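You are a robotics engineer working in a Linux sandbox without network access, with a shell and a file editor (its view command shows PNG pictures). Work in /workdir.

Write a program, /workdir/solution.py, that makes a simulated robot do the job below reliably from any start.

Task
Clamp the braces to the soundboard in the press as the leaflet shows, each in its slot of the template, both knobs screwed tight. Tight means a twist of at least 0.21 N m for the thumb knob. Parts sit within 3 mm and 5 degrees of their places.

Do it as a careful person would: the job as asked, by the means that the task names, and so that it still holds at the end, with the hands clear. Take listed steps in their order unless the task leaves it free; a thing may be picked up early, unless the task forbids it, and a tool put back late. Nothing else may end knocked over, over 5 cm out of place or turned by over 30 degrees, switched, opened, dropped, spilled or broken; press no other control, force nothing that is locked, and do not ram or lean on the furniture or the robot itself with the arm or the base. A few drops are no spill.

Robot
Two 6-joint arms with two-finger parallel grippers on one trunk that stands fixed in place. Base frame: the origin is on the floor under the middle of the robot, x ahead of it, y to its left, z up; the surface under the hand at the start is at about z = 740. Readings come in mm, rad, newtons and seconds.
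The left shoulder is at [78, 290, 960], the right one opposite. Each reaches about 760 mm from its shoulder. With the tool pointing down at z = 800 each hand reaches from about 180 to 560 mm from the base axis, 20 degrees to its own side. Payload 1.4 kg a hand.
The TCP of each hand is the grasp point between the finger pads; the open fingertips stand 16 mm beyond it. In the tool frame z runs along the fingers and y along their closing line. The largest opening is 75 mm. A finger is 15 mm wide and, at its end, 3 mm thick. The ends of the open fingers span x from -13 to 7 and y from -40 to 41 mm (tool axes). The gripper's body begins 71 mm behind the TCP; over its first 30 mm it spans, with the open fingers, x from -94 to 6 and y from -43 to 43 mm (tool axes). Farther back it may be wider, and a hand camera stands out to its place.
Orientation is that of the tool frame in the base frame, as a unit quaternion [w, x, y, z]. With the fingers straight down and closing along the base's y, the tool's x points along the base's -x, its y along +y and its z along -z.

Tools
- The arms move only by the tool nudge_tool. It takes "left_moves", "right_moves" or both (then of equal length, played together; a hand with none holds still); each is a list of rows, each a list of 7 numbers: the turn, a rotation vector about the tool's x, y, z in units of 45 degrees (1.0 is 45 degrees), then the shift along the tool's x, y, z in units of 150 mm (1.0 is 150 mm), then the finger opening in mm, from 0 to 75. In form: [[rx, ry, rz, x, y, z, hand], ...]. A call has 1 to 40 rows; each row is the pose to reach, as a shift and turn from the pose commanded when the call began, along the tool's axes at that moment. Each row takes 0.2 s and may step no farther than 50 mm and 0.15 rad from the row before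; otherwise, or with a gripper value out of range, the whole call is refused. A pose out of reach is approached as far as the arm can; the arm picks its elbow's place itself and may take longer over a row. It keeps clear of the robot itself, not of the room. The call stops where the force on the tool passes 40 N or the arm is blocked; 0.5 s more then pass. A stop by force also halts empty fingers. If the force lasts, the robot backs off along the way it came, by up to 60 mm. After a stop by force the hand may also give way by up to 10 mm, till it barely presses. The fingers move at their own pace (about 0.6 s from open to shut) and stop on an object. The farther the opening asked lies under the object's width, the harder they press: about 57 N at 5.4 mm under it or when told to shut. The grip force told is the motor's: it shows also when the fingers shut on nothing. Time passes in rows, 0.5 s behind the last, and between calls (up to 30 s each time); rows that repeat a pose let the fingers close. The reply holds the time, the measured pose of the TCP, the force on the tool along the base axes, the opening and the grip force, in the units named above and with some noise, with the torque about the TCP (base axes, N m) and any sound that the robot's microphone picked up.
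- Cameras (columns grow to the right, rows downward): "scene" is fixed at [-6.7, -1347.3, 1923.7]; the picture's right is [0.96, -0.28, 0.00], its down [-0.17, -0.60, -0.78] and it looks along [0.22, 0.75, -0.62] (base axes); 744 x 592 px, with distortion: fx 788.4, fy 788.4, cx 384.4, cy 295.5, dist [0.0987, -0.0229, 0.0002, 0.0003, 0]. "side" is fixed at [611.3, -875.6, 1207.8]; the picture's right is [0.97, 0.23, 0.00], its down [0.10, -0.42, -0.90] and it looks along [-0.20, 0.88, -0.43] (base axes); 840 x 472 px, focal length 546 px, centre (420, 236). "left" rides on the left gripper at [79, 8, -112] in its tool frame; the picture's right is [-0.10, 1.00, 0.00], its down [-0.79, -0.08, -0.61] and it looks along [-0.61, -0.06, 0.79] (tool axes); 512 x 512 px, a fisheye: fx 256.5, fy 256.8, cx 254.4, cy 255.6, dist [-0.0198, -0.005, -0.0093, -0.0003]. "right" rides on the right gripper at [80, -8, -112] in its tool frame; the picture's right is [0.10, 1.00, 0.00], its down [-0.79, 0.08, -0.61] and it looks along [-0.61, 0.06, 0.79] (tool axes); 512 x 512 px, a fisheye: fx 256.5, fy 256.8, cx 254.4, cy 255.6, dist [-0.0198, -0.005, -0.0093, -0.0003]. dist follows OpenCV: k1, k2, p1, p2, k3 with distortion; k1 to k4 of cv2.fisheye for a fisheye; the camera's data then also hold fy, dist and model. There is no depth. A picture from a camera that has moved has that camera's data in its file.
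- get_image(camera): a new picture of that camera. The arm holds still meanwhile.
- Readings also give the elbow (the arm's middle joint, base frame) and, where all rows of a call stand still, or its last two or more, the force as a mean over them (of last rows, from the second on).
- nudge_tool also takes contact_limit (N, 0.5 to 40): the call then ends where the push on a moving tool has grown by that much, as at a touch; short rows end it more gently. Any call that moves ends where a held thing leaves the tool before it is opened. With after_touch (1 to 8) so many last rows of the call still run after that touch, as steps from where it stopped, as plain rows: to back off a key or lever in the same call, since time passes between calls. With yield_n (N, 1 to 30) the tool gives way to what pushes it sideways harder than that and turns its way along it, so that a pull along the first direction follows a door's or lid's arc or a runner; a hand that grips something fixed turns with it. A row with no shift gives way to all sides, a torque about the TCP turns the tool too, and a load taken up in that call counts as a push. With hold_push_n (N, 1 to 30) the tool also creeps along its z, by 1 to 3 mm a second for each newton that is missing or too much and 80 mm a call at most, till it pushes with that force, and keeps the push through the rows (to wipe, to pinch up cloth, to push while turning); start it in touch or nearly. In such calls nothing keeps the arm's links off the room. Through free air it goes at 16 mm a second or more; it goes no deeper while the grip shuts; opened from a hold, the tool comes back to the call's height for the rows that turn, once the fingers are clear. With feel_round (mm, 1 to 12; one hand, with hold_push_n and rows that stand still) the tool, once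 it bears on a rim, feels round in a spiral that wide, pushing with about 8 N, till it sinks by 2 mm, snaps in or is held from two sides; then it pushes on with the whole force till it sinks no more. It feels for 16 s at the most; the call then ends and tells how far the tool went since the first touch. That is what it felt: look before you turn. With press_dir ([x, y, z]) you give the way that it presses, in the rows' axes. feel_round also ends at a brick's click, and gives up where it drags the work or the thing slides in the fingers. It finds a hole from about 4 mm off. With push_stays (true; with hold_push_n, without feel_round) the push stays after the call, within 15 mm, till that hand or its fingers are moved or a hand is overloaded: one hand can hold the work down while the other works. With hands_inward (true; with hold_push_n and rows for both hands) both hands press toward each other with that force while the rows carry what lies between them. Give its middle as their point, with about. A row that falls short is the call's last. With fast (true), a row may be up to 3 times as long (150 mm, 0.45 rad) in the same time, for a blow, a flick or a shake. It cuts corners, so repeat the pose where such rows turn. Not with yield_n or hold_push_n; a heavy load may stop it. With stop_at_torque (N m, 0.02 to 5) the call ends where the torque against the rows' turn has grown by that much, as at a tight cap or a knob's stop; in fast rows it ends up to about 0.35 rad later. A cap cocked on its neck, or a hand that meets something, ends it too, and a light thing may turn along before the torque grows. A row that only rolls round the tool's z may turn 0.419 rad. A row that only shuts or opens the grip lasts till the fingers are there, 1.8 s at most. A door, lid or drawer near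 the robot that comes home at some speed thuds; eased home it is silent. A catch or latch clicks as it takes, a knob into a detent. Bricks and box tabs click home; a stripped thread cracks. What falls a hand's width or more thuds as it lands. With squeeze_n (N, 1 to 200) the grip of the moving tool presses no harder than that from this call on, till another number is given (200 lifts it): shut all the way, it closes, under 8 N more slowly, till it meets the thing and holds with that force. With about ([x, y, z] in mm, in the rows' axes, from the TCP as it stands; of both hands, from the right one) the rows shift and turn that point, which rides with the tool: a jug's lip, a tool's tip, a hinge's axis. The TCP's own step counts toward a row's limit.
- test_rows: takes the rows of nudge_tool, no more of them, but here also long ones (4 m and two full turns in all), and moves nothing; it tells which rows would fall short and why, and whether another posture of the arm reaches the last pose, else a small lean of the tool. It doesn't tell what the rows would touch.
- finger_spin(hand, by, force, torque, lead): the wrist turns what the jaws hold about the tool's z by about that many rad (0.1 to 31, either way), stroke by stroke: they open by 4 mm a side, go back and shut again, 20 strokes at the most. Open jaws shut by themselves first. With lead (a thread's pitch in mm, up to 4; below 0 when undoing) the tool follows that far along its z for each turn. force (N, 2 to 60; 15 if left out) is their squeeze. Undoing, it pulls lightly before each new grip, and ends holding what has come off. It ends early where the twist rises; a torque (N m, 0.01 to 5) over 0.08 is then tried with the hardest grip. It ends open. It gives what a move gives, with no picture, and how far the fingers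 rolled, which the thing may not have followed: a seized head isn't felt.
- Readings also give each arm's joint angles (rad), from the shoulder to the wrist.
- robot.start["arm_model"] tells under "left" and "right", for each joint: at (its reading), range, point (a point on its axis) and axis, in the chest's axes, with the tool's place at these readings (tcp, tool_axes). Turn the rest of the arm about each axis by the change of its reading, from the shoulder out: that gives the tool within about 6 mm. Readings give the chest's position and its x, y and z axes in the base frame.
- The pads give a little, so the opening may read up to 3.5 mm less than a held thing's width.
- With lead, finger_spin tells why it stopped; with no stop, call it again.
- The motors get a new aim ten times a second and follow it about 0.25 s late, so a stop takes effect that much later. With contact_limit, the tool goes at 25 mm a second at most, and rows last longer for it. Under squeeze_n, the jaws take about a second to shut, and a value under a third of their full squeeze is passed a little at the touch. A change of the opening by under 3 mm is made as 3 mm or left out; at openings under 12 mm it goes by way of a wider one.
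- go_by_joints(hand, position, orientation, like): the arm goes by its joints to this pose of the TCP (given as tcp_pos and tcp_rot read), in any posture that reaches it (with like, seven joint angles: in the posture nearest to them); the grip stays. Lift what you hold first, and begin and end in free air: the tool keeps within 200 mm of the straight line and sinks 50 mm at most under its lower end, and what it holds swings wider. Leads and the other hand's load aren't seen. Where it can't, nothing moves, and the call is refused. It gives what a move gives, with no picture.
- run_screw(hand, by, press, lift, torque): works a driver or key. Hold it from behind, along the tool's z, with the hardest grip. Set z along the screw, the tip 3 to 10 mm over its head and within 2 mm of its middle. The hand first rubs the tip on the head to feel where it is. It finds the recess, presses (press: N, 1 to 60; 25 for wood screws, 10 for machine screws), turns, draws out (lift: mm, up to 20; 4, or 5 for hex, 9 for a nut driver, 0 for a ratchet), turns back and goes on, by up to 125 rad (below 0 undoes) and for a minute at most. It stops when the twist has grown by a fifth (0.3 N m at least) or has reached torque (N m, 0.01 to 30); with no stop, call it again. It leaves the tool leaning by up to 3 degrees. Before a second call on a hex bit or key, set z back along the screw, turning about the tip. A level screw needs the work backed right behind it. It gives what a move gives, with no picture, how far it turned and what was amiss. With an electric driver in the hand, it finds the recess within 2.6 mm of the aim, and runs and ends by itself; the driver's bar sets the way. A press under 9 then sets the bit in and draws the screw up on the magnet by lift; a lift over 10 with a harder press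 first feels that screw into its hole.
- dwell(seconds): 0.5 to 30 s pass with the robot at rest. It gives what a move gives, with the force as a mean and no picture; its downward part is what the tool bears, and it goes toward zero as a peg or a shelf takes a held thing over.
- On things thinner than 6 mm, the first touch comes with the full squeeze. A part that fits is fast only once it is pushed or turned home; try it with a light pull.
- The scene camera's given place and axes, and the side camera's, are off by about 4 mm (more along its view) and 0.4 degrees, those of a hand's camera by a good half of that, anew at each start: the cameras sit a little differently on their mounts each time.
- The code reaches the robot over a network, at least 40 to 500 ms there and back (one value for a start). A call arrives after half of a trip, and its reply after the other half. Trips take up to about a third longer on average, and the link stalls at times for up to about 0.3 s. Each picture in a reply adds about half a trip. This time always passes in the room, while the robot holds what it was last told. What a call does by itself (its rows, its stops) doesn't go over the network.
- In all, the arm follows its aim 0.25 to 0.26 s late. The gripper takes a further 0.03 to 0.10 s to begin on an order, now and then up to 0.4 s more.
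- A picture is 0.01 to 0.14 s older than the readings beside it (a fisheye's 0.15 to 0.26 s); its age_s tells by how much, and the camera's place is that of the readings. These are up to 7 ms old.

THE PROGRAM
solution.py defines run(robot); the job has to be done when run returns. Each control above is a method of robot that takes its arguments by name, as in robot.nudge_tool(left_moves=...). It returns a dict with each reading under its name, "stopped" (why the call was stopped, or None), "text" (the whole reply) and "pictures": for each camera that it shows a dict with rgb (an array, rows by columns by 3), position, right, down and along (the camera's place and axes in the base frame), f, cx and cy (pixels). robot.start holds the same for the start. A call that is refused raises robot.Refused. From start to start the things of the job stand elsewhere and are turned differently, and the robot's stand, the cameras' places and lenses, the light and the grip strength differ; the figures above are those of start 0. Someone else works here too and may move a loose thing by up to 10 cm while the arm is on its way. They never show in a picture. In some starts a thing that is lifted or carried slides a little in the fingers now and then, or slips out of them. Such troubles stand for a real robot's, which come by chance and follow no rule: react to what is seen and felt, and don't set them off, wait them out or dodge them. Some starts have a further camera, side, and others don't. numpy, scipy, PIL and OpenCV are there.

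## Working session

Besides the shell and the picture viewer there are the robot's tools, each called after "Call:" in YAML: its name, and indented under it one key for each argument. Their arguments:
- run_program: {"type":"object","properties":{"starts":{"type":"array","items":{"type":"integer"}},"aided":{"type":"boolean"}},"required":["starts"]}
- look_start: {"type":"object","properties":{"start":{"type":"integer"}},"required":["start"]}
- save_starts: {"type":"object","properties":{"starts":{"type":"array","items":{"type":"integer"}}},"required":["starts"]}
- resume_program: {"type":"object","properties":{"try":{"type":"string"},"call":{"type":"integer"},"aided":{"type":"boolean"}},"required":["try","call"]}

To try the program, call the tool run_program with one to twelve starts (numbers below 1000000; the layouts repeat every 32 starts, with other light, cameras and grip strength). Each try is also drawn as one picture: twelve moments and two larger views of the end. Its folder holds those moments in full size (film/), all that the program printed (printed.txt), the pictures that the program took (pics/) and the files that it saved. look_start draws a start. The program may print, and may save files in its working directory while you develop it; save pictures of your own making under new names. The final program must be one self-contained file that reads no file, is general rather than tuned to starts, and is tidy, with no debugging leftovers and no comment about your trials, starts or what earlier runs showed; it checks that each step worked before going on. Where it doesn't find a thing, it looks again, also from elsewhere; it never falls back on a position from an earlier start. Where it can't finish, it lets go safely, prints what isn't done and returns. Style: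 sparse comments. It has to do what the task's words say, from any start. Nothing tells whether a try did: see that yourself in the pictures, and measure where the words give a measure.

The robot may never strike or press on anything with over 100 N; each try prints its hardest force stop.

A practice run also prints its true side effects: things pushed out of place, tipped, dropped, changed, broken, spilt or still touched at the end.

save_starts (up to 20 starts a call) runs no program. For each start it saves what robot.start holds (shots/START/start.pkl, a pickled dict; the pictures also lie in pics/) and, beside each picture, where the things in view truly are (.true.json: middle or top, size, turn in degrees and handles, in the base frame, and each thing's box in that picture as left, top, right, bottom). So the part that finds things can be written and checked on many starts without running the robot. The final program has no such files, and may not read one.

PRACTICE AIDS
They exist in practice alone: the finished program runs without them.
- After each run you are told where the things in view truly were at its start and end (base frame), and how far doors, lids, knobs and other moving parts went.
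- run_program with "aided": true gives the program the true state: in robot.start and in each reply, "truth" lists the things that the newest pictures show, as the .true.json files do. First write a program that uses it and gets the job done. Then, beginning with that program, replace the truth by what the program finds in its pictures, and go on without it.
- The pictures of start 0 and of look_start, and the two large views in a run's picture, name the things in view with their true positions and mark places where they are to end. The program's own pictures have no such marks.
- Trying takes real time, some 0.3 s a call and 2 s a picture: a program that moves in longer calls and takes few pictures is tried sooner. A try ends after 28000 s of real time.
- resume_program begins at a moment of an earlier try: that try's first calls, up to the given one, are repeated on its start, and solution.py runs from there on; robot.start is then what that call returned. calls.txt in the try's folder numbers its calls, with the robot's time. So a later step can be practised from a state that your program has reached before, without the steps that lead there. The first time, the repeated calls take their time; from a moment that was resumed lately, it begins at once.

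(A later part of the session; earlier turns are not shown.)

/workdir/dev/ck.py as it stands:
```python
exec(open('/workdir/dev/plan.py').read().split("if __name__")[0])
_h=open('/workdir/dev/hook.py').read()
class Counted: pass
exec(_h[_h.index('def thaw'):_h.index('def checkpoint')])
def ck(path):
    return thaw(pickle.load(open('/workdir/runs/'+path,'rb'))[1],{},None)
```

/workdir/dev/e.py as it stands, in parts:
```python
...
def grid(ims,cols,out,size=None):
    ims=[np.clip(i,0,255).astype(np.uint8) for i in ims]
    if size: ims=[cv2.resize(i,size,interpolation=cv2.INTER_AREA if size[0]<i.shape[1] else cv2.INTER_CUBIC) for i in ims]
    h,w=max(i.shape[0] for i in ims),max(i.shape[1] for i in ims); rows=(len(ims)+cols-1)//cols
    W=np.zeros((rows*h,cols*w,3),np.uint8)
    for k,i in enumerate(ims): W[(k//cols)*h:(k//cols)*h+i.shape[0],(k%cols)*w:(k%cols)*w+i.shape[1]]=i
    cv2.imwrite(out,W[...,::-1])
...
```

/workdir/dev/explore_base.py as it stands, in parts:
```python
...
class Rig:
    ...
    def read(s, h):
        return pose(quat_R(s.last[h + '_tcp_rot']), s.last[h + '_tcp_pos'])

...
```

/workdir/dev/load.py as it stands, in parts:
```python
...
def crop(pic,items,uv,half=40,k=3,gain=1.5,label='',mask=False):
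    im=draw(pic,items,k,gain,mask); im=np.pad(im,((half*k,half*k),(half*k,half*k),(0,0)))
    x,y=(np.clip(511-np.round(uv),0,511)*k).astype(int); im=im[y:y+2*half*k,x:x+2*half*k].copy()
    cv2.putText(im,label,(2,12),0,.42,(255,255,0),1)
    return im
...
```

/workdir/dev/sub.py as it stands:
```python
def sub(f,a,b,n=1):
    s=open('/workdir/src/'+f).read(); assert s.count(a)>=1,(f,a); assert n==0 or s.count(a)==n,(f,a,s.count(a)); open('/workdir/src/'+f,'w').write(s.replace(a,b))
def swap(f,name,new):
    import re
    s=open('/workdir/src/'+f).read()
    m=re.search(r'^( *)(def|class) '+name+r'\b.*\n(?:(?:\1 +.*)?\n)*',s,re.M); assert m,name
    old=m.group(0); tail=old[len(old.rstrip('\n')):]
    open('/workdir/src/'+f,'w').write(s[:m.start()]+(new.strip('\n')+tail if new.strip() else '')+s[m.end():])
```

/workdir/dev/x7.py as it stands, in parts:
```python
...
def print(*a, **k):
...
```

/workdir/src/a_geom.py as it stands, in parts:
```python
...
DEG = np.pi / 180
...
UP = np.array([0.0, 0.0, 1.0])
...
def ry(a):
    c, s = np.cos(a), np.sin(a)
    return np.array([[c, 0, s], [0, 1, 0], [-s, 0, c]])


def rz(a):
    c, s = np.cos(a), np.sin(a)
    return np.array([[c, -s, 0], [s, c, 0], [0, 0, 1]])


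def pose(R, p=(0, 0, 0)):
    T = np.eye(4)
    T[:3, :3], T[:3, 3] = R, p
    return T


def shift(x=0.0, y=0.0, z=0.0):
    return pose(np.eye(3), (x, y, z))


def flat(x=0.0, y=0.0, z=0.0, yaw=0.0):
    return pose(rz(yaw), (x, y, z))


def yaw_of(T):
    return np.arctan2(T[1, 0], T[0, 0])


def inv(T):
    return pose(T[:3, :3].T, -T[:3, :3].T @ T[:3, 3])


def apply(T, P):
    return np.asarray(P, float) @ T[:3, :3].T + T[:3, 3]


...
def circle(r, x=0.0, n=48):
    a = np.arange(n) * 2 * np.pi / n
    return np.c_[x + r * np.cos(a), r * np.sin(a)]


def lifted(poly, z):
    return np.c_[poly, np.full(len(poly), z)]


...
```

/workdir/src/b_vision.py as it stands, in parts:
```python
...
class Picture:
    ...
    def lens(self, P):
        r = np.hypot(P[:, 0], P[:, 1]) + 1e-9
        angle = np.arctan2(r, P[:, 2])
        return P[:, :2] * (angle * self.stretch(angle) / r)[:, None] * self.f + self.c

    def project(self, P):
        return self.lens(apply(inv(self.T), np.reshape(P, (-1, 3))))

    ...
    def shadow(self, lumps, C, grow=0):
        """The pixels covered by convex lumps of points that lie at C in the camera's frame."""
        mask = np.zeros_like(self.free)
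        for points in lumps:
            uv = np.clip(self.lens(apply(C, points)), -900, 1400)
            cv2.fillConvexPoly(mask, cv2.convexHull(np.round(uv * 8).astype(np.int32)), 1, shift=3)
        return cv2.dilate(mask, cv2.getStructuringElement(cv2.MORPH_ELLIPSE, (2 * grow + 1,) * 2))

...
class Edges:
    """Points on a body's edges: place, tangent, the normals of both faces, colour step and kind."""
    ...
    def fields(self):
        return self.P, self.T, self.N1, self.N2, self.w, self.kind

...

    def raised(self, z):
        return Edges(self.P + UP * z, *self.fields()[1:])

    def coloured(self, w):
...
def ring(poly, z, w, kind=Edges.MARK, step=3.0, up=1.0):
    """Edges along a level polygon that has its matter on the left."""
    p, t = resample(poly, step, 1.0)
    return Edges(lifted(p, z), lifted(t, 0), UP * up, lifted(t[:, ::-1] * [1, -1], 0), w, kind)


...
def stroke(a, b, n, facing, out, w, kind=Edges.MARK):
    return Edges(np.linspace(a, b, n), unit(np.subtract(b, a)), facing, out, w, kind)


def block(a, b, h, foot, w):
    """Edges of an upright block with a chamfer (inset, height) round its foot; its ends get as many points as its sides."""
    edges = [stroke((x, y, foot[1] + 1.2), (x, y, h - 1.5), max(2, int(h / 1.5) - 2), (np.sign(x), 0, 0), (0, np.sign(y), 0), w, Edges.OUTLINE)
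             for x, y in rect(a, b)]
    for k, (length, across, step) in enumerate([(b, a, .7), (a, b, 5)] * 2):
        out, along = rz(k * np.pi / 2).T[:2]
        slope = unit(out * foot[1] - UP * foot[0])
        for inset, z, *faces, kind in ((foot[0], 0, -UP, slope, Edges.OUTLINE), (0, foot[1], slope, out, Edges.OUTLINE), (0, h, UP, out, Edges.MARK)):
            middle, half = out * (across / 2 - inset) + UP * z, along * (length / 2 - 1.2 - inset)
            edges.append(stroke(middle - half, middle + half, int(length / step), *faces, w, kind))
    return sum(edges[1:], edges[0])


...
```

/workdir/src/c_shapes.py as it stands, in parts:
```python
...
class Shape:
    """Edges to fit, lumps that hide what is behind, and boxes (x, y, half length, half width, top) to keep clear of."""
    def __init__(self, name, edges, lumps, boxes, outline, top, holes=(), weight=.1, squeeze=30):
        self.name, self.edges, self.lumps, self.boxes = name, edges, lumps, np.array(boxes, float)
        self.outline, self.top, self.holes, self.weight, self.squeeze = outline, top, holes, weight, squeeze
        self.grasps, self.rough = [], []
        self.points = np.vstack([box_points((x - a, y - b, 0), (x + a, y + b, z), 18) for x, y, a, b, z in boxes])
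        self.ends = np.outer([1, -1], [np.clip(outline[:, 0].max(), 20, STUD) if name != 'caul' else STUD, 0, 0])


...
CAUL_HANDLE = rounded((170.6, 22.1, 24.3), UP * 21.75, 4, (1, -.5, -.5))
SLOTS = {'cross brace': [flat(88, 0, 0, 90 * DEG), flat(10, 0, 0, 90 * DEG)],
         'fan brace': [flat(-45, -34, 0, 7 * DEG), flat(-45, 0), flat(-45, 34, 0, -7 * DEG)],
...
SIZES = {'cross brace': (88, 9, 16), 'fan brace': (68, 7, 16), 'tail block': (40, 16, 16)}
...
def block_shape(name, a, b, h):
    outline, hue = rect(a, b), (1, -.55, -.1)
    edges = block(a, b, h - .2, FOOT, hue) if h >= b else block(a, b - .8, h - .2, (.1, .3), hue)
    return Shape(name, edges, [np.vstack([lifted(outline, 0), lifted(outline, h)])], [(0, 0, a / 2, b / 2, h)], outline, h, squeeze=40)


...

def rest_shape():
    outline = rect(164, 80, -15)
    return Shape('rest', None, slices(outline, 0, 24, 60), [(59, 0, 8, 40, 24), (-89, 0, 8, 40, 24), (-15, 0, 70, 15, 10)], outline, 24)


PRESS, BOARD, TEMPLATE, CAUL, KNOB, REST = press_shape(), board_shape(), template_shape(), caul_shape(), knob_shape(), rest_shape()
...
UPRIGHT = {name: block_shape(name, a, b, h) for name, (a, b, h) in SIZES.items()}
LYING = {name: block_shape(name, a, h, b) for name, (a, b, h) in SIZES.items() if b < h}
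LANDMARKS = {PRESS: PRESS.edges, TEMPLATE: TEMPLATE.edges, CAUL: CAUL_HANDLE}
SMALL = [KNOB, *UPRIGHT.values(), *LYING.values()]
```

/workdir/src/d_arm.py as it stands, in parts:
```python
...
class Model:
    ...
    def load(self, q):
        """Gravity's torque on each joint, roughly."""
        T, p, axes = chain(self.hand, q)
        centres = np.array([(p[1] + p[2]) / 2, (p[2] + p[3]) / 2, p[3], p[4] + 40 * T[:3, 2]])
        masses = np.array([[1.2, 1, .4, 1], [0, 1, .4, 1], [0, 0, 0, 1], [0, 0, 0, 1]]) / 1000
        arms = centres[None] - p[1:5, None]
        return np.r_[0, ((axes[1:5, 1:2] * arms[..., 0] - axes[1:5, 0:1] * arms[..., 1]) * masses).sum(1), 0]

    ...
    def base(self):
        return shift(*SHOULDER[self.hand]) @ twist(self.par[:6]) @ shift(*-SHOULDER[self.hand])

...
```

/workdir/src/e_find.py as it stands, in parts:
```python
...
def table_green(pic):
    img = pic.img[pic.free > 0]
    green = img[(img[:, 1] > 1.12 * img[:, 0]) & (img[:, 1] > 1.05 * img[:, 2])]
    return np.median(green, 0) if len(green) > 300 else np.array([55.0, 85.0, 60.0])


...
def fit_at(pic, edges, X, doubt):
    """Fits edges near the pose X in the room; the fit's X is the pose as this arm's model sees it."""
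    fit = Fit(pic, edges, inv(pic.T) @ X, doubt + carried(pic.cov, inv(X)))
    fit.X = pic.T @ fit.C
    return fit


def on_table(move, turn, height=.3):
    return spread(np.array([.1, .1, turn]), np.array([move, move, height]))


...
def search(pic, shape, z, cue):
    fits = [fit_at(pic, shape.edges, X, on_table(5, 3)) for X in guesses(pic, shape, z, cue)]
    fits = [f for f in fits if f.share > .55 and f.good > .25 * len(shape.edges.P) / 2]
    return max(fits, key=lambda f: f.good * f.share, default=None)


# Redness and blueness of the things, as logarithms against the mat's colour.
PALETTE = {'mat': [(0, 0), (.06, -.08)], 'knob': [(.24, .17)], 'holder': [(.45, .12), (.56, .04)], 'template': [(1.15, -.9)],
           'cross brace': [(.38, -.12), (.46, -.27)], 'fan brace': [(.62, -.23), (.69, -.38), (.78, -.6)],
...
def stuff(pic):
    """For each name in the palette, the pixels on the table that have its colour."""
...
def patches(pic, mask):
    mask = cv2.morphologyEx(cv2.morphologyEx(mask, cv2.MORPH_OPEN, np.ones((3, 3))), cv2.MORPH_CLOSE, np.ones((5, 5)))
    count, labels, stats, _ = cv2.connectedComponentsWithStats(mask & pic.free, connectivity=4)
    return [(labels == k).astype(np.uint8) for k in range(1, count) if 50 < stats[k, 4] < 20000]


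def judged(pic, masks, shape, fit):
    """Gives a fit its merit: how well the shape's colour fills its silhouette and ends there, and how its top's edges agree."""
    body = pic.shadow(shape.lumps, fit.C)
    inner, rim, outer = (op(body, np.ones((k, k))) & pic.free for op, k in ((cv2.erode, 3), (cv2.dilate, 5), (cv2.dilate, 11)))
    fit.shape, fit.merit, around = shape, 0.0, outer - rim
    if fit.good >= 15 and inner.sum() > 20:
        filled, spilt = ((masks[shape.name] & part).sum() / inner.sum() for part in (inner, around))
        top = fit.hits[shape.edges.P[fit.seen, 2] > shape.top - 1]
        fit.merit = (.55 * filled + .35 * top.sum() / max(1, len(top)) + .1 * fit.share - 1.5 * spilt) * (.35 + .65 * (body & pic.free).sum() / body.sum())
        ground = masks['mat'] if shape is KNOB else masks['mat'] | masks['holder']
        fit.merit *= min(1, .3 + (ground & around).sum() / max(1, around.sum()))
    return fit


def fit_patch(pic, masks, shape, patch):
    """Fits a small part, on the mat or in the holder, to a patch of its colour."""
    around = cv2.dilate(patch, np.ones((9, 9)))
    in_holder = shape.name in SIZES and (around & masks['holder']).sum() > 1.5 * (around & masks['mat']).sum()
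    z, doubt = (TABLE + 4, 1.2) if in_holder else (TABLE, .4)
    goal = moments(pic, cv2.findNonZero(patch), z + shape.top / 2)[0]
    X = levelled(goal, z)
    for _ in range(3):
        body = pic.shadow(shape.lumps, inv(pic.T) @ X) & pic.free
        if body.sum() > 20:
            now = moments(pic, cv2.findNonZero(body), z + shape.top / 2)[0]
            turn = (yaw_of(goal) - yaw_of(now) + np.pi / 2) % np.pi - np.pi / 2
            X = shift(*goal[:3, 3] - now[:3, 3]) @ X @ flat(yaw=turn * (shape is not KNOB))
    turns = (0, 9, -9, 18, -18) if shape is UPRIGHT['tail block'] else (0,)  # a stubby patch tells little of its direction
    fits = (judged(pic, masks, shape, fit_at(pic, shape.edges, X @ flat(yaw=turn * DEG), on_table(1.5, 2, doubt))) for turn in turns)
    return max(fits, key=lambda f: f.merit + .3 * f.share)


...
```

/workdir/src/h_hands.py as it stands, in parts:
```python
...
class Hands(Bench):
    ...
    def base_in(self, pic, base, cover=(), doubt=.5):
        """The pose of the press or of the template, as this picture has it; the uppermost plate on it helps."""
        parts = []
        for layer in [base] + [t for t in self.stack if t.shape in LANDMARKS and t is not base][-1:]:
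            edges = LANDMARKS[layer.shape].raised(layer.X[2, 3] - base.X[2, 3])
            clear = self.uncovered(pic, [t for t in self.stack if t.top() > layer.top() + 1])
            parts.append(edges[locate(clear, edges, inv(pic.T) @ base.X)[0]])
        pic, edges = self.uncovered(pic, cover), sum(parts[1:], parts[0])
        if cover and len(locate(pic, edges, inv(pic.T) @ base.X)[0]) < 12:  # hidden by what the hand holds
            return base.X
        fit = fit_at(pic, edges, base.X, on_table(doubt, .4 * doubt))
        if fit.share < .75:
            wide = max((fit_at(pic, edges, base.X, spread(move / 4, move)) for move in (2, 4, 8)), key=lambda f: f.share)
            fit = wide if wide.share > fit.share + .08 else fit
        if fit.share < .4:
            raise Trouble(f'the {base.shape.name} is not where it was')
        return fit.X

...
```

```bash
cd /workdir; for d in runs/061_*; do echo "$d: $(grep -h "TOSS\|LANDED\|LOST\|##" $d/log.txt | sed 's/.*TOSS pitch \([0-9]*\).*/p\1/; s/.*LANDED \[.* \([0-9.]*\) *\] \(.*\) \(.*\) moved \(.*\)/t\3 z\1 m\4;/; s/.*## Trouble: \(.\{40\}\).*/[\1]/; s/.*LOST/LOST;/; s/.*## left.*//' | tr '\n' ' ')"; done
```

```text
runs/061_start32: p0 t0 z748. m9; p0 t0 z748. m7; p20 t0 z748. m82; p35 t90 z754. m36;  
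runs/061_start34: p0 t0 z748. m15; p0 t0 z748. m7; p20 t0 z748. m71; p35 t0 z748. m16; p50 t0 z748. m146; p60 t180 z748. m66;  
runs/061_start35: p0 t0 z748. m10; p0 t0 z748. m6; p20 t180 z748. m51; p35 t0 z748. m13; p50 t180 z748. m58;  
runs/061_start37: p0 t0 z748. m10; p0 t0 z748. m8; [176s c119 p41] ## Trouble: the knob is not where it was p0 t0 z748. m7; p0 t0 z748. m8; p20 t180 z748. m51; p35 t0 z748. m15; p50 t180 z748. m250;  
runs/061_start38: p0 t0 z748. m5; p0 t0 z748. m6; p20 t180 z748. m50; [242s c147 p49] ## Trouble: the knob is not where it was p0 t0 z748. m6; p0 t0 z748. m48; p20 t180 z748. m47;  
runs/061_start39: p0 t0 z748. m11; [162s c102 p36] ## Trouble: the knob is not where it was p0 t0 z748. m19; p0 t180 z748. m132; p20 t180 z748. m62;  
runs/061_start41: p0 t0 z748. m8; p0 t0 z748. m9; p20 t0 z748. m77; p35 t180 z748. m18; [265s c166 p55] ## Trouble: the left arm was stopped: out of reach p0 t0 z748. m7; p0 t0 z748. m9; [350s c215 p67] ## Trouble: the knob is not where it was p0 t0 z748. m59; p0 t0 z748. m11; p20 t90 z754. m83;  
runs/061_start42: p0 t0 z748. m10; p0 t0 z748. m8; p20 t90 z754. m66; p35 t90 z754. m139;  
runs/061_start47: p0 t0 z748. m70; [156s c97 p36] ## Trouble: the knob is not where it was p0 t0 z748. m13; p0 t0 z748. m13; p20 t40 z752. m26; p35 t0 z748. m31; p50 t0 z748. m122; [the left arm was stopped: stopped in row] p0 t0 z748. m19; [404s c251 p75] ## Trouble: the left arm was stopped: out of reach  
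runs/061_start55: p0 t0 z748. m20; p0 t0 z748. m14; p20 t180 z748. m80; p35 t0 z748. m107; [267s c166 p55] ## Trouble: the left arm was stopped: out of reach p0 t0 z748. m16; p0 t0 z748. m6; p20 t180 z748. m57;  
```

```bash
cd /workdir; for s in 37 38 39 41 47; do grep -B5 -A3 "not where it was" runs/061_start$s/log.txt | cut -c1-170; echo; done
```

```text
[161s c108 p37] took @323,378 lean 0 knob left tilt 0 [0. 0. 8.] span 30 width 28.2 calls 8
[166s c110 p37] TOSS pitch 0 [356.   424.   849.82]
[168s c112 p38] LANDED [349. 427. 748.] -42 0 moved 8
[170s c114 p39] scan [303. 406.] ['knob17@353,425 0.82']
[173s c117 p40] scan [397. 517.] ['knob17@451,556 0.77']
[176s c119 p41] ## Trouble: the knob is not where it was
[183s c124 p42] scan [322. 408.] ['knob17@353,426 0.84', 'knob17@498,511 0.68']
[196s c133 p44] took @356,423 lean 0 knob left tilt 0 [0. 0. 8.] span 30 width 29.8 calls 9
[202s c135 p44] TOSS pitch 0 [324.   456.   800.12]

[226s c137 p44] SAMPLE 290 0
[228s c139 p45] SAMPLE 200 0
[231s c141 p46] SAMPLE 200 40
[235s c143 p47] SAMPLE 200 -40
[238s c145 p48] scan [290. 558.] ['knob17@317,581 0.85']
[242s c147 p49] ## Trouble: the knob is not where it was
[252s c152 p50] scan [291. 556.] ['knob17@368,603 0.78']
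[268s c161 p52] took @367,603 lean 0 knob left tilt 0 [0. 0. 8.] span 30 width 29.8 calls 9
[274s c163 p52] TOSS pitch 0 [292.   584.   806.37]

[147s c92 p32] took @429,473 lean 0 knob left tilt 0 [0. 0. 8.] span 30 width 29.4 calls 10
[151s c94 p32] TOSS pitch 0 [388.  392.  832.3]
[154s c96 p33] LANDED [392. 382. 748.] 3 0 moved 11
[155s c98 p34] scan [343. 368.] ['knob17@385,391 0.82', 'knob17@421,344 0.79']
[158s c100 p35] scan [350. 381.] ['knob17@386,392 0.84', 'knob17@422,346 0.79']
[162s c102 p36] ## Trouble: the knob is not where it was
[170s c107 p37] scan [351. 381.] ['knob17@373,491 0.76']
[184s c116 p39] took @375,489 lean 0 knob left tilt 0 [0. 0. 8.] span 30 width 29.8 calls 9
[190s c118 p39] TOSS pitch 0 [548.   424.   796.33]

[331s c204 p63] took @387,193 lean 0 knob left tilt 0 [0. 0. 8.] span 30 width 28.9 calls 9
[338s c206 p63] TOSS pitch 0 [388.  520.  807.1]
[340s c208 p64] LANDED [397. 517. 748.] 112 0 moved 9
[343s c211 p65] scan [358. 489.] ['knob17@386,521 0.81']
[345s c213 p66] scan [359. 502.] ['knob17@387,520 0.84']
[350s c215 p67] ## Trouble: the knob is not where it was
[359s c220 p68] scan [360. 502.] ['knob17@444,553 0.77']
[376s c229 p70] took @446,551 lean 0 knob left tilt 0 [0. 0. 8.] span 30 width 30.0 calls 9
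[382s c231 p70] TOSS pitch 0 [516.   584.   829.17]

[138s c86 p32] took @393,452 lean 0 knob left tilt 0 [0. 0. 8.] span 30 width 29.2 calls 8
[144s c88 p32] TOSS pitch 0 [548.   552.   837.36]
[147s c91 p33] LANDED [493. 509. 748.] -51 0 moved 70
[149s c93 p34] scan [384. 456.] ['knob17@483,524 0.73']
[151s c95 p35] scan [436. 390.] ['knob17@500,407 0.80']
[156s c97 p36] ## Trouble: the knob is not where it was
[165s c102 p37] scan [411. 485.] ['knob17@483,524 0.75', 'knob17@541,360 0.68']
[178s c110 p39] took @481,524 lean 0 knob left tilt 15 [0.   0.   9.23] span 30 width 28.8 calls 8
[183s c112 p39] TOSS pitch 0 [260.   456.   847.08]
```

```bash
cd /workdir; cat > dev/t403.py <<'E'
exec(open('/workdir/dev/st.py').read())
def samples(pattern='061'):
    out=[]
    for d in sorted(glob.glob(f'/workdir/runs/{pattern}_start*')):
        run=d.split('/')[-1]; R,get=load(run)
        for l in open(d+'/log.txt'):
            if 'LANDED' in l: c=np.array(re.search(r'LANDED \[(.*?)\]',l)[1].split(),float); tilt=int(l.split()[-3]); yaw=int(l.split()[-4])
            m=re.search(r'p(\d+)\] SAMPLE (\d+) (-?\d+)',l)
            if m and c[2]>700: out.append((run,int(m[1]),get,c,tilt,yaw,int(m[2]),int(m[3])))
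    return out
if __name__=='__main__':
    S=samples(); ims=[]
    for run,p,get,c,tilt,yaw,far,turn in S:
        if turn>0: continue
        pic=get(p); ims.append(crop(pic,[],pic.project(c)[0],40,2,1.6,f'{run[9:]} p{p} t{tilt}'))
    ims+=[ims[0]*0]*(-len(ims)%9)
    cv2.imwrite('/workdir/pics/t403.png',np.vstack([np.hstack(ims[k:k+9]) for k in range(0,len(ims),9)])[...,::-1])
E
python dev/t403.py
```

```text
(no output)
```

View /workdir/pics/t403.png

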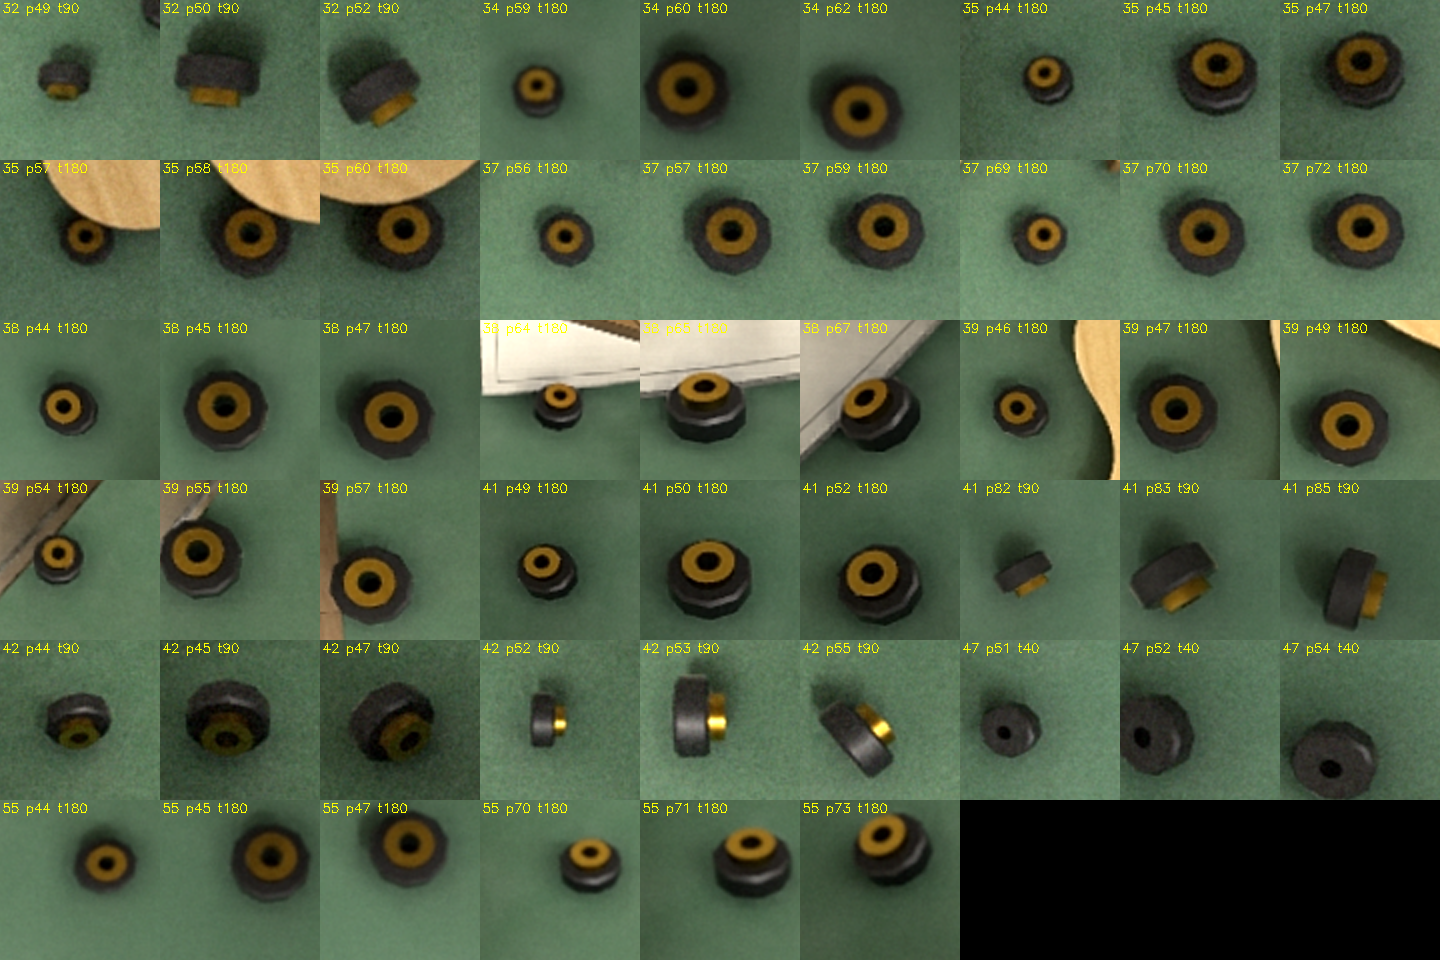

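```bash
cd /workdir; cat > dev/t404.py <<'E'
exec(open('/workdir/dev/t403.py').read().split("if __name__")[0])
for run,p,get,c,tilt,yaw,far,turn in samples():
    if turn or far>200 or tilt<50: continue
    pic=get(p); img = np.log((cv2.GaussianBlur(pic.img, (0, 0), .9) + 4) / (table_green(pic) + 4))
    red, blue = img[..., 0] - img[..., 1], img[..., 2] - img[..., 1]
    u=pic.project(c)[0].astype(int); w=(slice(u[1]-35,u[1]+35),slice(u[0]-35,u[0]+35))
    m=(blue[w]<-.6)&(red[w]>.4)
    print(run,tilt,m.sum(),np.percentile(red[w][m],[10,50,90]).round(2),np.percentile(blue[w][m],[10,50,90]).round(2),np.percentile(img[...,1][w][m],[10,50,90]).round(2))
E
python dev/t404.py; cat dev/e.py | head -14
```

```text
061_start32 90 133 [0.45 0.53 0.57] [-1.1  -0.94 -0.67] [-0.42 -0.31 -0.22]
061_start34 180 506 [0.54 0.57 0.59] [-1.16 -1.   -0.72] [-1.04 -0.62 -0.48]
061_start35 180 395 [0.51 0.55 0.58] [-1.11 -0.92 -0.69] [-1.15 -0.49 -0.35]
061_start35 180 450 [0.55 0.6  0.64] [-1.28 -0.99 -0.71] [-1.1  -0.6  -0.45]
061_start37 180 333 [0.52 0.55 0.58] [-0.98 -0.87 -0.68] [-0.96 -0.49 -0.39]
061_start37 180 319 [0.51 0.54 0.57] [-0.98 -0.86 -0.68] [-0.82 -0.5  -0.42]
061_start38 180 415 [0.51 0.55 0.58] [-1.13 -0.93 -0.66] [-0.9  -0.57 -0.45]
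061_start38 180 275 [0.49 0.53 0.6 ] [-0.97 -0.8  -0.68] [-1.32 -0.28  0.04]
061_start39 180 381 [0.52 0.55 0.58] [-1.14 -0.93 -0.67] [-0.74 -0.36 -0.27]
061_start39 180 436 [0.52 0.55 0.58] [-1.14 -0.92 -0.69] [-1.05 -0.51 -0.36]
061_start41 180 404 [0.54 0.57 0.61] [-1.05 -0.86 -0.66] [-0.91 -0.12 -0.05]
061_start41 90 151 [0.44 0.53 0.57] [-1.23 -0.97 -0.67] [-0.73 -0.42 -0.13]
061_start42 90 103 [0.42 0.54 0.64] [-1.14 -0.91 -0.68] [-1.5  -1.18 -0.89]
061_start42 90 97 [0.43 0.5  0.6 ] [-1.4  -0.94 -0.66] [-0.7  -0.47  0.27]
061_start55 180 394 [0.53 0.56 0.58] [-1.12 -0.98 -0.71] [-1.13 -0.73 -0.58]
061_start55 180 313 [0.52 0.55 0.62] [-1.07 -0.85 -0.69] [-1.35 -0.27 -0.03]
import os,pickle,glob,json,time,copy
_root=os.path.dirname(os.path.dirname(os.path.abspath(__file__)))
for _f in sorted(glob.glob(_root+'/src/*.py')): exec(compile(open(_f).read(),_f,'exec'))
exec(open(_root+'/dev/plot.py').read())
np.set_printoptions(precision=2,suppress=True,linewidth=170)
def grid(ims,cols,out,size=None):
    ims=[np.clip(i,0,255).astype(np.uint8) for i in ims]
    if size: ims=[cv2.resize(i,size,interpolation=cv2.INTER_AREA if size[0]<i.shape[1] else cv2.INTER_CUBIC) for i in ims]
    h,w=max(i.shape[0] for i in ims),max(i.shape[1] for i in ims); rows=(len(ims)+cols-1)//cols
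    W=np.zeros((rows*h,cols*w,3),np.uint8)
    for k,i in enumerate(ims): W[(k//cols)*h:(k//cols)*h+i.shape[0],(k%cols)*w:(k%cols)*w+i.shape[1]]=i
    cv2.imwrite(out,W[...,::-1])
def draw(pic,items,k=2,gain=1.4,mask=False,label=''):
    im=pic.img*gain
```

```bash
cd /workdir; cp -r src old/src_ctx18b; python - <<'E'
exec(open('dev/sub.py').read())
sub('b_vision.py','''    def raised(self, z):
        return Edges(self.P + UP * z, *self.fields()[1:])
''','''    def moved(self, T):
        return Edges(apply(T, self.P), *(v @ T[:3, :3].T for v in (self.T, self.N1, self.N2)), self.w, self.kind)
''')
sub('h_hands.py','LANDMARKS[layer.shape].raised(layer.X[2, 3] - base.X[2, 3])','LANDMARKS[layer.shape].moved(shift(z=layer.X[2, 3] - base.X[2, 3]))')
sub('b_vision.py','''def block(a, b, h, foot, w):''','''def flanks(r, z0, z1, w):
    """Silhouette edges along the side of an upright cylinder."""
    edges = [stroke(rz(a) @ (r, 0, z0), rz(a) @ (r, 0, z1), int(z1 - z0), rz(a - 10 * DEG)[:, 0], rz(a + 10 * DEG)[:, 0], w, Edges.OUTLINE)
             for a in np.arange(0, 360, 20) * DEG]
    return sum(edges[1:], edges[0])


def block(a, b, h, foot, w):''')
sub('c_shapes.py','''        self.grasps, self.rough = [], []
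''','''        self.grasps, self.rough, self.turns, self.tilt = [], [], (0,), 0
''')
sub('c_shapes.py','''def rest_shape():''','''def knob_resting(tilt):
    """The pose of a knob that is tipped by so many degrees and touches the ground, with its head over the origin."""
    K = pose(ry(tilt * DEG)) @ shift(z=-11.5)
    return shift(z=-apply(K, np.vstack(KNOB_LUMPS))[:, 2].min()) @ K


def tipped_shape(tilt):
    K, edges = knob_resting(tilt), KNOB.edges + flanks(14.7, 7, 15, (.4, -1, .3))
    if tilt > 45:
        edges += ring(circle(8.6), 0, (0, 0, -1), step=1.5, up=-1.0) + flanks(8.6, 1, 5, (0, 0, -1))
    lumps = [apply(K, points) for points in KNOB_LUMPS]
    top = np.vstack(lumps)[:, 2].max()
    shape = Shape('knob', edges.moved(K), lumps, [(0, 0, 14, 14, top)], KNOB.outline, top)
    shape.tilt, shape.turns = tilt, range(0, 360 if tilt < 180 else 1, 20)
    return shape


def rest_shape():''')
sub('c_shapes.py','''SLOTS = {''','''KNOB_LUMPS = [np.vstack([lifted(circle(r, n=20), z) for z in ends]) for r, ends in ((15, (5.9, 16.5)), (8.6, (0, 5.9)))]  # head and hub
SLOTS = {''')
sub('c_shapes.py','''    return Shape(name, edges, [np.vstack([lifted(outline, 0), lifted(outline, h)])], [(0, 0, a / 2, b / 2, h)], outline, h, squeeze=40)
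''','''    shape = Shape(name, edges, [np.vstack([lifted(outline, 0), lifted(outline, h)])], [(0, 0, a / 2, b / 2, h)], outline, h, squeeze=40)
    if a < 3 * b:  # a stubby patch tells little of its direction
        shape.turns = (0, 9, -9, 18, -18)
    return shape
''')
sub('c_shapes.py','''SMALL = [KNOB, *UPRIGHT.values(), *LYING.values()]''','''TIPPED = [tipped_shape(tilt) for tilt in (40, 90, 180)]
SMALL = [KNOB, *TIPPED, *UPRIGHT.values(), *LYING.values()]''')
sub('e_find.py',"""'knob': [(.24, .17)], 'holder'""","""'knob': [(.24, .17)], 'hub': [(.55, -.9)], 'holder'""")
sub('e_find.py','''        filled, spilt = ((masks[shape.name] & part).sum() / inner.sum() for part in (inner, around))
        top = fit.hits[shape.edges.P[fit.seen, 2] > shape.top - 1]
''','''        colour = np.where(hub_pixels(pic, shape, fit.C), masks['hub'], masks['knob']) if shape in TIPPED else masks[shape.name]
        filled, spilt = ((colour & part).sum() / inner.sum() for part in (inner, around))
        top = fit.hits[(shape.edges.P[fit.seen, 2] > shape.top - 1) | (shape in TIPPED)]
''')
sub('e_find.py',"ground = masks['mat'] if shape is KNOB else","ground = masks['mat'] if shape.name == KNOB.name else")
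sub('e_find.py','''def judged(pic, masks, shape, fit):''','''def hub_pixels(pic, shape, C):
    head, hub = (pic.shadow([points], C) for points in shape.lumps)
    return hub if inv(C @ knob_resting(shape.tilt))[2, 3] < 5.9 else hub & ~head


def judged(pic, masks, shape, fit):''')
sub('e_find.py','''            X = shift(*goal[:3, 3] - now[:3, 3]) @ X @ flat(yaw=turn * (shape is not KNOB))
    turns = (0, 9, -9, 18, -18) if shape is UPRIGHT['tail block'] else (0,)  # a stubby patch tells little of its direction
    fits = (judged(pic, masks, shape, fit_at(pic, shape.edges, X @ flat(yaw=turn * DEG), on_table(1.5, 2, doubt))) for turn in turns)
''','''            X = shift(*goal[:3, 3] - now[:3, 3]) @ X @ flat(yaw=turn * (shape.name in SIZES))
    doubt = on_table(1.5, 8 if shape in TIPPED else 2, doubt)
    fits = (judged(pic, masks, shape, fit_at(pic, shape.edges, X @ flat(yaw=turn * DEG), doubt)) for turn in shape.turns)
''')
E
cat > dev/t405.py <<'E'
exec(open('/workdir/dev/t403.py').read().split("if __name__")[0])
ims=[]
def knob_fits(pic,c):
    masks=stuff(pic); u=pic.project(c)[0]
    P=[p for p in patches(pic,masks['knob']) if np.linalg.norm(cv2.findNonZero(p)[:,0].mean(0)-u)<35]
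    if not P: return []
    p=max(P,key=np.sum)
    return [fit_patch(pic,masks,s,p) for s in [KNOB,*TIPPED]]
if __name__=='__main__':
  for run,p,get,c,tilt,yaw,far,turn in samples():
    pic=get(p); t0=time.time(); F=knob_fits(pic,c)
    if not F: print(run,p,tilt,'no patch'); continue
    best=max(F,key=lambda f:f.merit)
    print(run[9:],p,tilt,far,[f'{f.merit:.2f}/{f.share:.2f}' for f in F],'OK' if best.shape.tilt==tilt else 'BAD',round(yaw_of(best.X)/DEG),(best.X[:2,3]-c[:2]).round(),f'{time.time()-t0:.1f}s')
    if turn==0 and (tilt<180 or far<250): ims.append(crop(pic,[(best.shape.edges,best.C)],pic.lens(best.C[None,:3,3])[0],35,3,1.6,f'{run[9:]} p{p} t{tilt}'))
  grid(ims,7,'/workdir/pics/t405.png')
E
python dev/t405.py
```

```text
32 49 90 290 ['0.32/0.46', '0.55/0.61', '0.70/0.70', '0.24/0.34'] OK 41 [-5.  8.] 0.2s
32 50 90 200 ['0.25/0.24', '0.40/0.32', '0.63/0.44', '0.21/0.25'] OK 41 [-5.  8.] 0.3s
32 51 90 200 ['0.24/0.19', '0.39/0.30', '0.69/0.54', '0.18/0.21'] OK 42 [-5.  7.] 0.3s
32 52 90 200 ['0.26/0.25', '0.45/0.40', '0.65/0.44', '0.24/0.30'] OK 43 [-5.  7.] 0.2s
34 59 180 290 ['0.30/0.29', '0.21/0.24', '0.27/0.27', '0.18/0.21'] BAD 126 [-21.   2.] 0.2s
34 60 180 200 ['0.00/0.13', '0.34/0.45', '0.27/0.28', '0.16/0.19'] BAD 62 [-11.   6.] 0.2s
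34 61 180 200 ['0.00/0.12', '0.36/0.47', '0.30/0.27', '0.42/0.28'] OK 159 [-12.   5.] 0.2s
34 62 180 200 ['0.00/0.12', '0.24/0.28', '0.25/0.24', '0.15/0.14'] BAD 164 [-22.   7.] 0.2s
35 44 180 290 ['0.34/0.29', '0.25/0.28', '0.29/0.27', '0.37/0.39'] OK 124 [-3. -8.] 0.2s
35 45 180 200 ['0.29/0.71', '0.43/0.57', '0.42/0.48', '0.62/0.60'] OK 93 [ 3. -6.] 0.3s
35 46 180 200 ['0.00/0.16', '0.30/0.32', '0.31/0.30', '0.23/0.19'] BAD -168 [-5. -8.] 0.2s
35 47 180 200 ['0.00/0.16', '0.33/0.37', '0.35/0.36', '0.20/0.12'] BAD 180 [-4. -4.] 0.2s
061_start35 57 180 no patch
35 58 180 200 ['0.00/0.16', '0.14/0.20', '0.24/0.29', '0.15/0.20'] BAD 109 [-4.  4.] 0.2s
35 59 180 200 ['0.00/0.15', '0.19/0.22', '0.27/0.27', '0.16/0.17'] BAD 174 [-8. -4.] 0.2s
35 60 180 200 ['0.00/0.11', '0.17/0.17', '0.27/0.26', '0.22/0.20'] BAD 174 [-8.  2.] 0.2s
37 56 180 290 ['0.24/0.24', '0.15/0.24', '0.23/0.22', '0.11/0.15'] BAD 110 [-12.  -7.] 0.2s
37 57 180 200 ['0.52/0.85', '0.49/0.61', '0.21/0.33', '0.68/0.68'] OK 85 [ 1. -5.] 0.2s
37 58 180 200 ['0.65/0.92', '0.48/0.60', '0.19/0.30', '0.67/0.63'] OK 107 [ 2. -5.] 0.2s
37 59 180 200 ['0.33/0.54', '0.46/0.58', '0.26/0.31', '0.28/0.20'] BAD -160 [-0. -3.] 0.2s
37 69 180 290 ['0.19/0.21', '0.22/0.33', '0.29/0.37', '0.14/0.25'] BAD 110 [-4.  8.] 0.2s
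37 70 180 200 ['0.55/0.79', '0.48/0.60', '0.21/0.27', '0.72/0.76'] OK 71 [ 1. -2.] 0.2s
37 71 180 200 ['0.65/0.96', '0.48/0.60', '0.19/0.37', '0.67/0.63'] OK 109 [ 1. -5.] 0.2s
37 72 180 200 ['0.49/0.74', '0.45/0.54', '0.19/0.29', '0.64/0.56'] OK 67 [ 1. -3.] 0.2s
38 44 180 290 ['0.27/0.24', '0.26/0.26', '0.27/0.27', '0.15/0.19'] BAD -136 [-10.  -5.] 0.2s
38 45 180 200 ['0.49/0.88', '0.51/0.68', '0.24/0.27', '0.71/0.71'] OK 124 [-6.  3.] 0.3s
38 46 180 200 ['0.50/0.89', '0.50/0.67', '0.25/0.25', '0.65/0.57'] OK 159 [-6.  4.] 0.3s
38 47 180 200 ['0.51/0.83', '0.47/0.58', '0.20/0.30', '0.67/0.63'] OK 92 [-6.  5.] 0.3s
38 64 180 290 ['0.16/0.19', '0.31/0.42', '0.33/0.45', '0.33/0.39'] BAD -167 [-13.   4.] 0.2s
38 65 180 200 ['0.29/0.51', '0.30/0.42', '0.32/0.46', '0.52/0.61'] OK 77 [-2.  6.] 0.2s
38 66 180 200 ['0.25/0.38', '0.33/0.40', '0.30/0.29', '0.55/0.60'] OK 104 [-3.  4.] 0.3s
38 67 180 200 ['0.32/0.57', '0.32/0.47', '0.30/0.40', '0.48/0.50'] OK 76 [-3.  4.] 0.2s
39 46 180 290 ['0.26/0.21', '0.26/0.26', '0.25/0.30', '0.24/0.34'] BAD 29 [-12.   8.] 0.2s
39 47 180 200 ['0.53/0.91', '0.51/0.70', '0.21/0.35', '0.30/0.22'] BAD 107 [-5.  9.] 0.2s
39 48 180 200 ['0.00/0.12', '0.28/0.32', '0.29/0.33', '0.26/0.27'] BAD -147 [-11.   5.] 0.2s
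39 49 180 200 ['0.59/0.91', '0.49/0.61', '0.19/0.28', '0.66/0.62'] OK 91 [-5. 11.] 0.2s
39 54 180 290 ['0.34/0.28', '0.24/0.30', '0.28/0.27', '0.21/0.20'] BAD 114 [-16.   4.] 0.2s
39 55 180 200 ['0.26/0.18', '0.31/0.31', '0.32/0.29', '0.25/0.17'] BAD -124 [-13.   6.] 0.3s
39 56 180 200 ['0.45/0.90', '0.45/0.67', '0.34/0.37', '0.59/0.59'] OK 159 [-8. 10.] 0.3s
39 57 180 200 ['0.00/0.15', '0.38/0.47', '0.27/0.22', '0.26/0.19'] BAD 31 [-11.  10.] 0.2s
41 49 180 290 ['0.30/0.19', '0.24/0.27', '0.23/0.35', '0.27/0.31'] BAD 153 [-15.  -4.] 0.2s
41 50 180 200 ['0.25/0.71', '0.35/0.41', '0.36/0.41', '0.43/0.41'] OK 109 [-11.   1.] 0.2s
41 51 180 200 ['0.29/0.67', '0.44/0.54', '0.41/0.42', '0.65/0.64'] OK 120 [-9.  3.] 0.3s
41 52 180 200 ['0.00/0.16', '0.34/0.35', '0.35/0.37', '0.19/0.19'] BAD 173 [-17.   5.] 0.2s
41 82 90 290 ['0.26/0.26', '0.40/0.36', '0.79/0.76', '0.19/0.19'] OK 60 [-10.   5.] 0.2s
41 83 90 200 ['0.33/0.21', '0.39/0.33', '0.76/0.67', '0.19/0.20'] OK 61 [-9.  6.] 0.2s
41 84 90 200 ['0.24/0.18', '0.39/0.35', '0.74/0.67', '0.21/0.27'] OK 61 [-9.  5.] 0.2s
41 85 90 200 ['0.25/0.19', '0.37/0.30', '0.77/0.68', '0.18/0.20'] OK 61 [-10.   6.] 0.2s
42 44 90 290 ['0.32/0.17', '0.51/0.35', '0.67/0.52', '0.31/0.40'] OK 15 [2. 1.] 0.2s
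42 45 90 200 ['0.00/0.13', '0.40/0.28', '0.48/0.25', '0.15/0.17'] OK 2 [7. 6.] 0.2s
42 46 90 200 ['0.00/0.12', '0.48/0.27', '0.57/0.35', '0.28/0.33'] OK 20 [5. 5.] 0.2s
42 47 90 200 ['0.00/0.10', '0.43/0.23', '0.57/0.38', '0.24/0.25'] OK 5 [3. 4.] 0.2s
42 52 90 290 ['0.34/0.35', '0.44/0.44', '0.70/0.62', '0.21/0.28'] OK 142 [-8.  7.] 0.2s
42 53 90 200 ['0.33/0.31', '0.41/0.32', '0.70/0.59', '0.19/0.15'] OK 140 [-8.  7.] 0.2s
42 54 90 200 ['0.33/0.25', '0.40/0.30', '0.64/0.46', '0.26/0.28'] OK 142 [-8.  7.] 0.2s
42 55 90 200 ['0.30/0.33', '0.42/0.35', '0.78/0.69', '0.23/0.29'] OK 142 [-9.  8.] 0.2s
47 51 40 290 ['0.56/0.56', '0.88/0.90', '0.36/0.37', '0.48/0.46'] OK 150 [-12.  13.] 0.2s
47 52 40 200 ['0.51/0.52', '0.90/0.91', '0.42/0.23', '0.50/0.49'] OK 150 [-13.  14.] 0.2s
47 53 40 200 ['0.49/0.40', '0.92/0.94', '0.44/0.32', '0.45/0.37'] OK 144 [-13.  13.] 0.3s
47 54 40 200 ['0.51/0.46', '0.89/0.92', '0.33/0.27', '0.46/0.37'] OK 147 [-13.  14.] 0.2s
55 44 180 290 ['0.00/0.15', '0.15/0.24', '0.25/0.27', '0.11/0.12'] BAD -179 [ 4. -4.] 0.2s
55 45 180 200 ['0.00/0.16', '0.37/0.47', '0.28/0.27', '0.22/0.18'] BAD -2 [ 9. -6.] 0.2s
55 46 180 200 ['0.00/0.15', '0.29/0.30', '0.26/0.25', '0.15/0.15'] BAD 55 [10. -8.] 0.2s
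55 47 180 200 ['0.45/0.85', '0.47/0.66', '0.25/0.27', '0.67/0.68'] OK 75 [12. -4.] 0.2s
55 70 180 290 ['0.21/0.56', '0.44/0.58', '0.36/0.40', '0.43/0.37'] BAD -167 [  3. -14.] 0.2s
55 71 180 200 ['0.26/0.51', '0.33/0.35', '0.27/0.25', '0.60/0.54'] OK 101 [ 10. -11.] 0.2s
55 72 180 200 ['0.25/0.52', '0.35/0.38', '0.35/0.37', '0.47/0.43'] OK 108 [  7. -15.] 0.2s
55 73 180 200 ['0.00/0.15', '0.31/0.35', '0.35/0.42', '0.41/0.35'] OK 103 [  7. -11.] 0.2s
```

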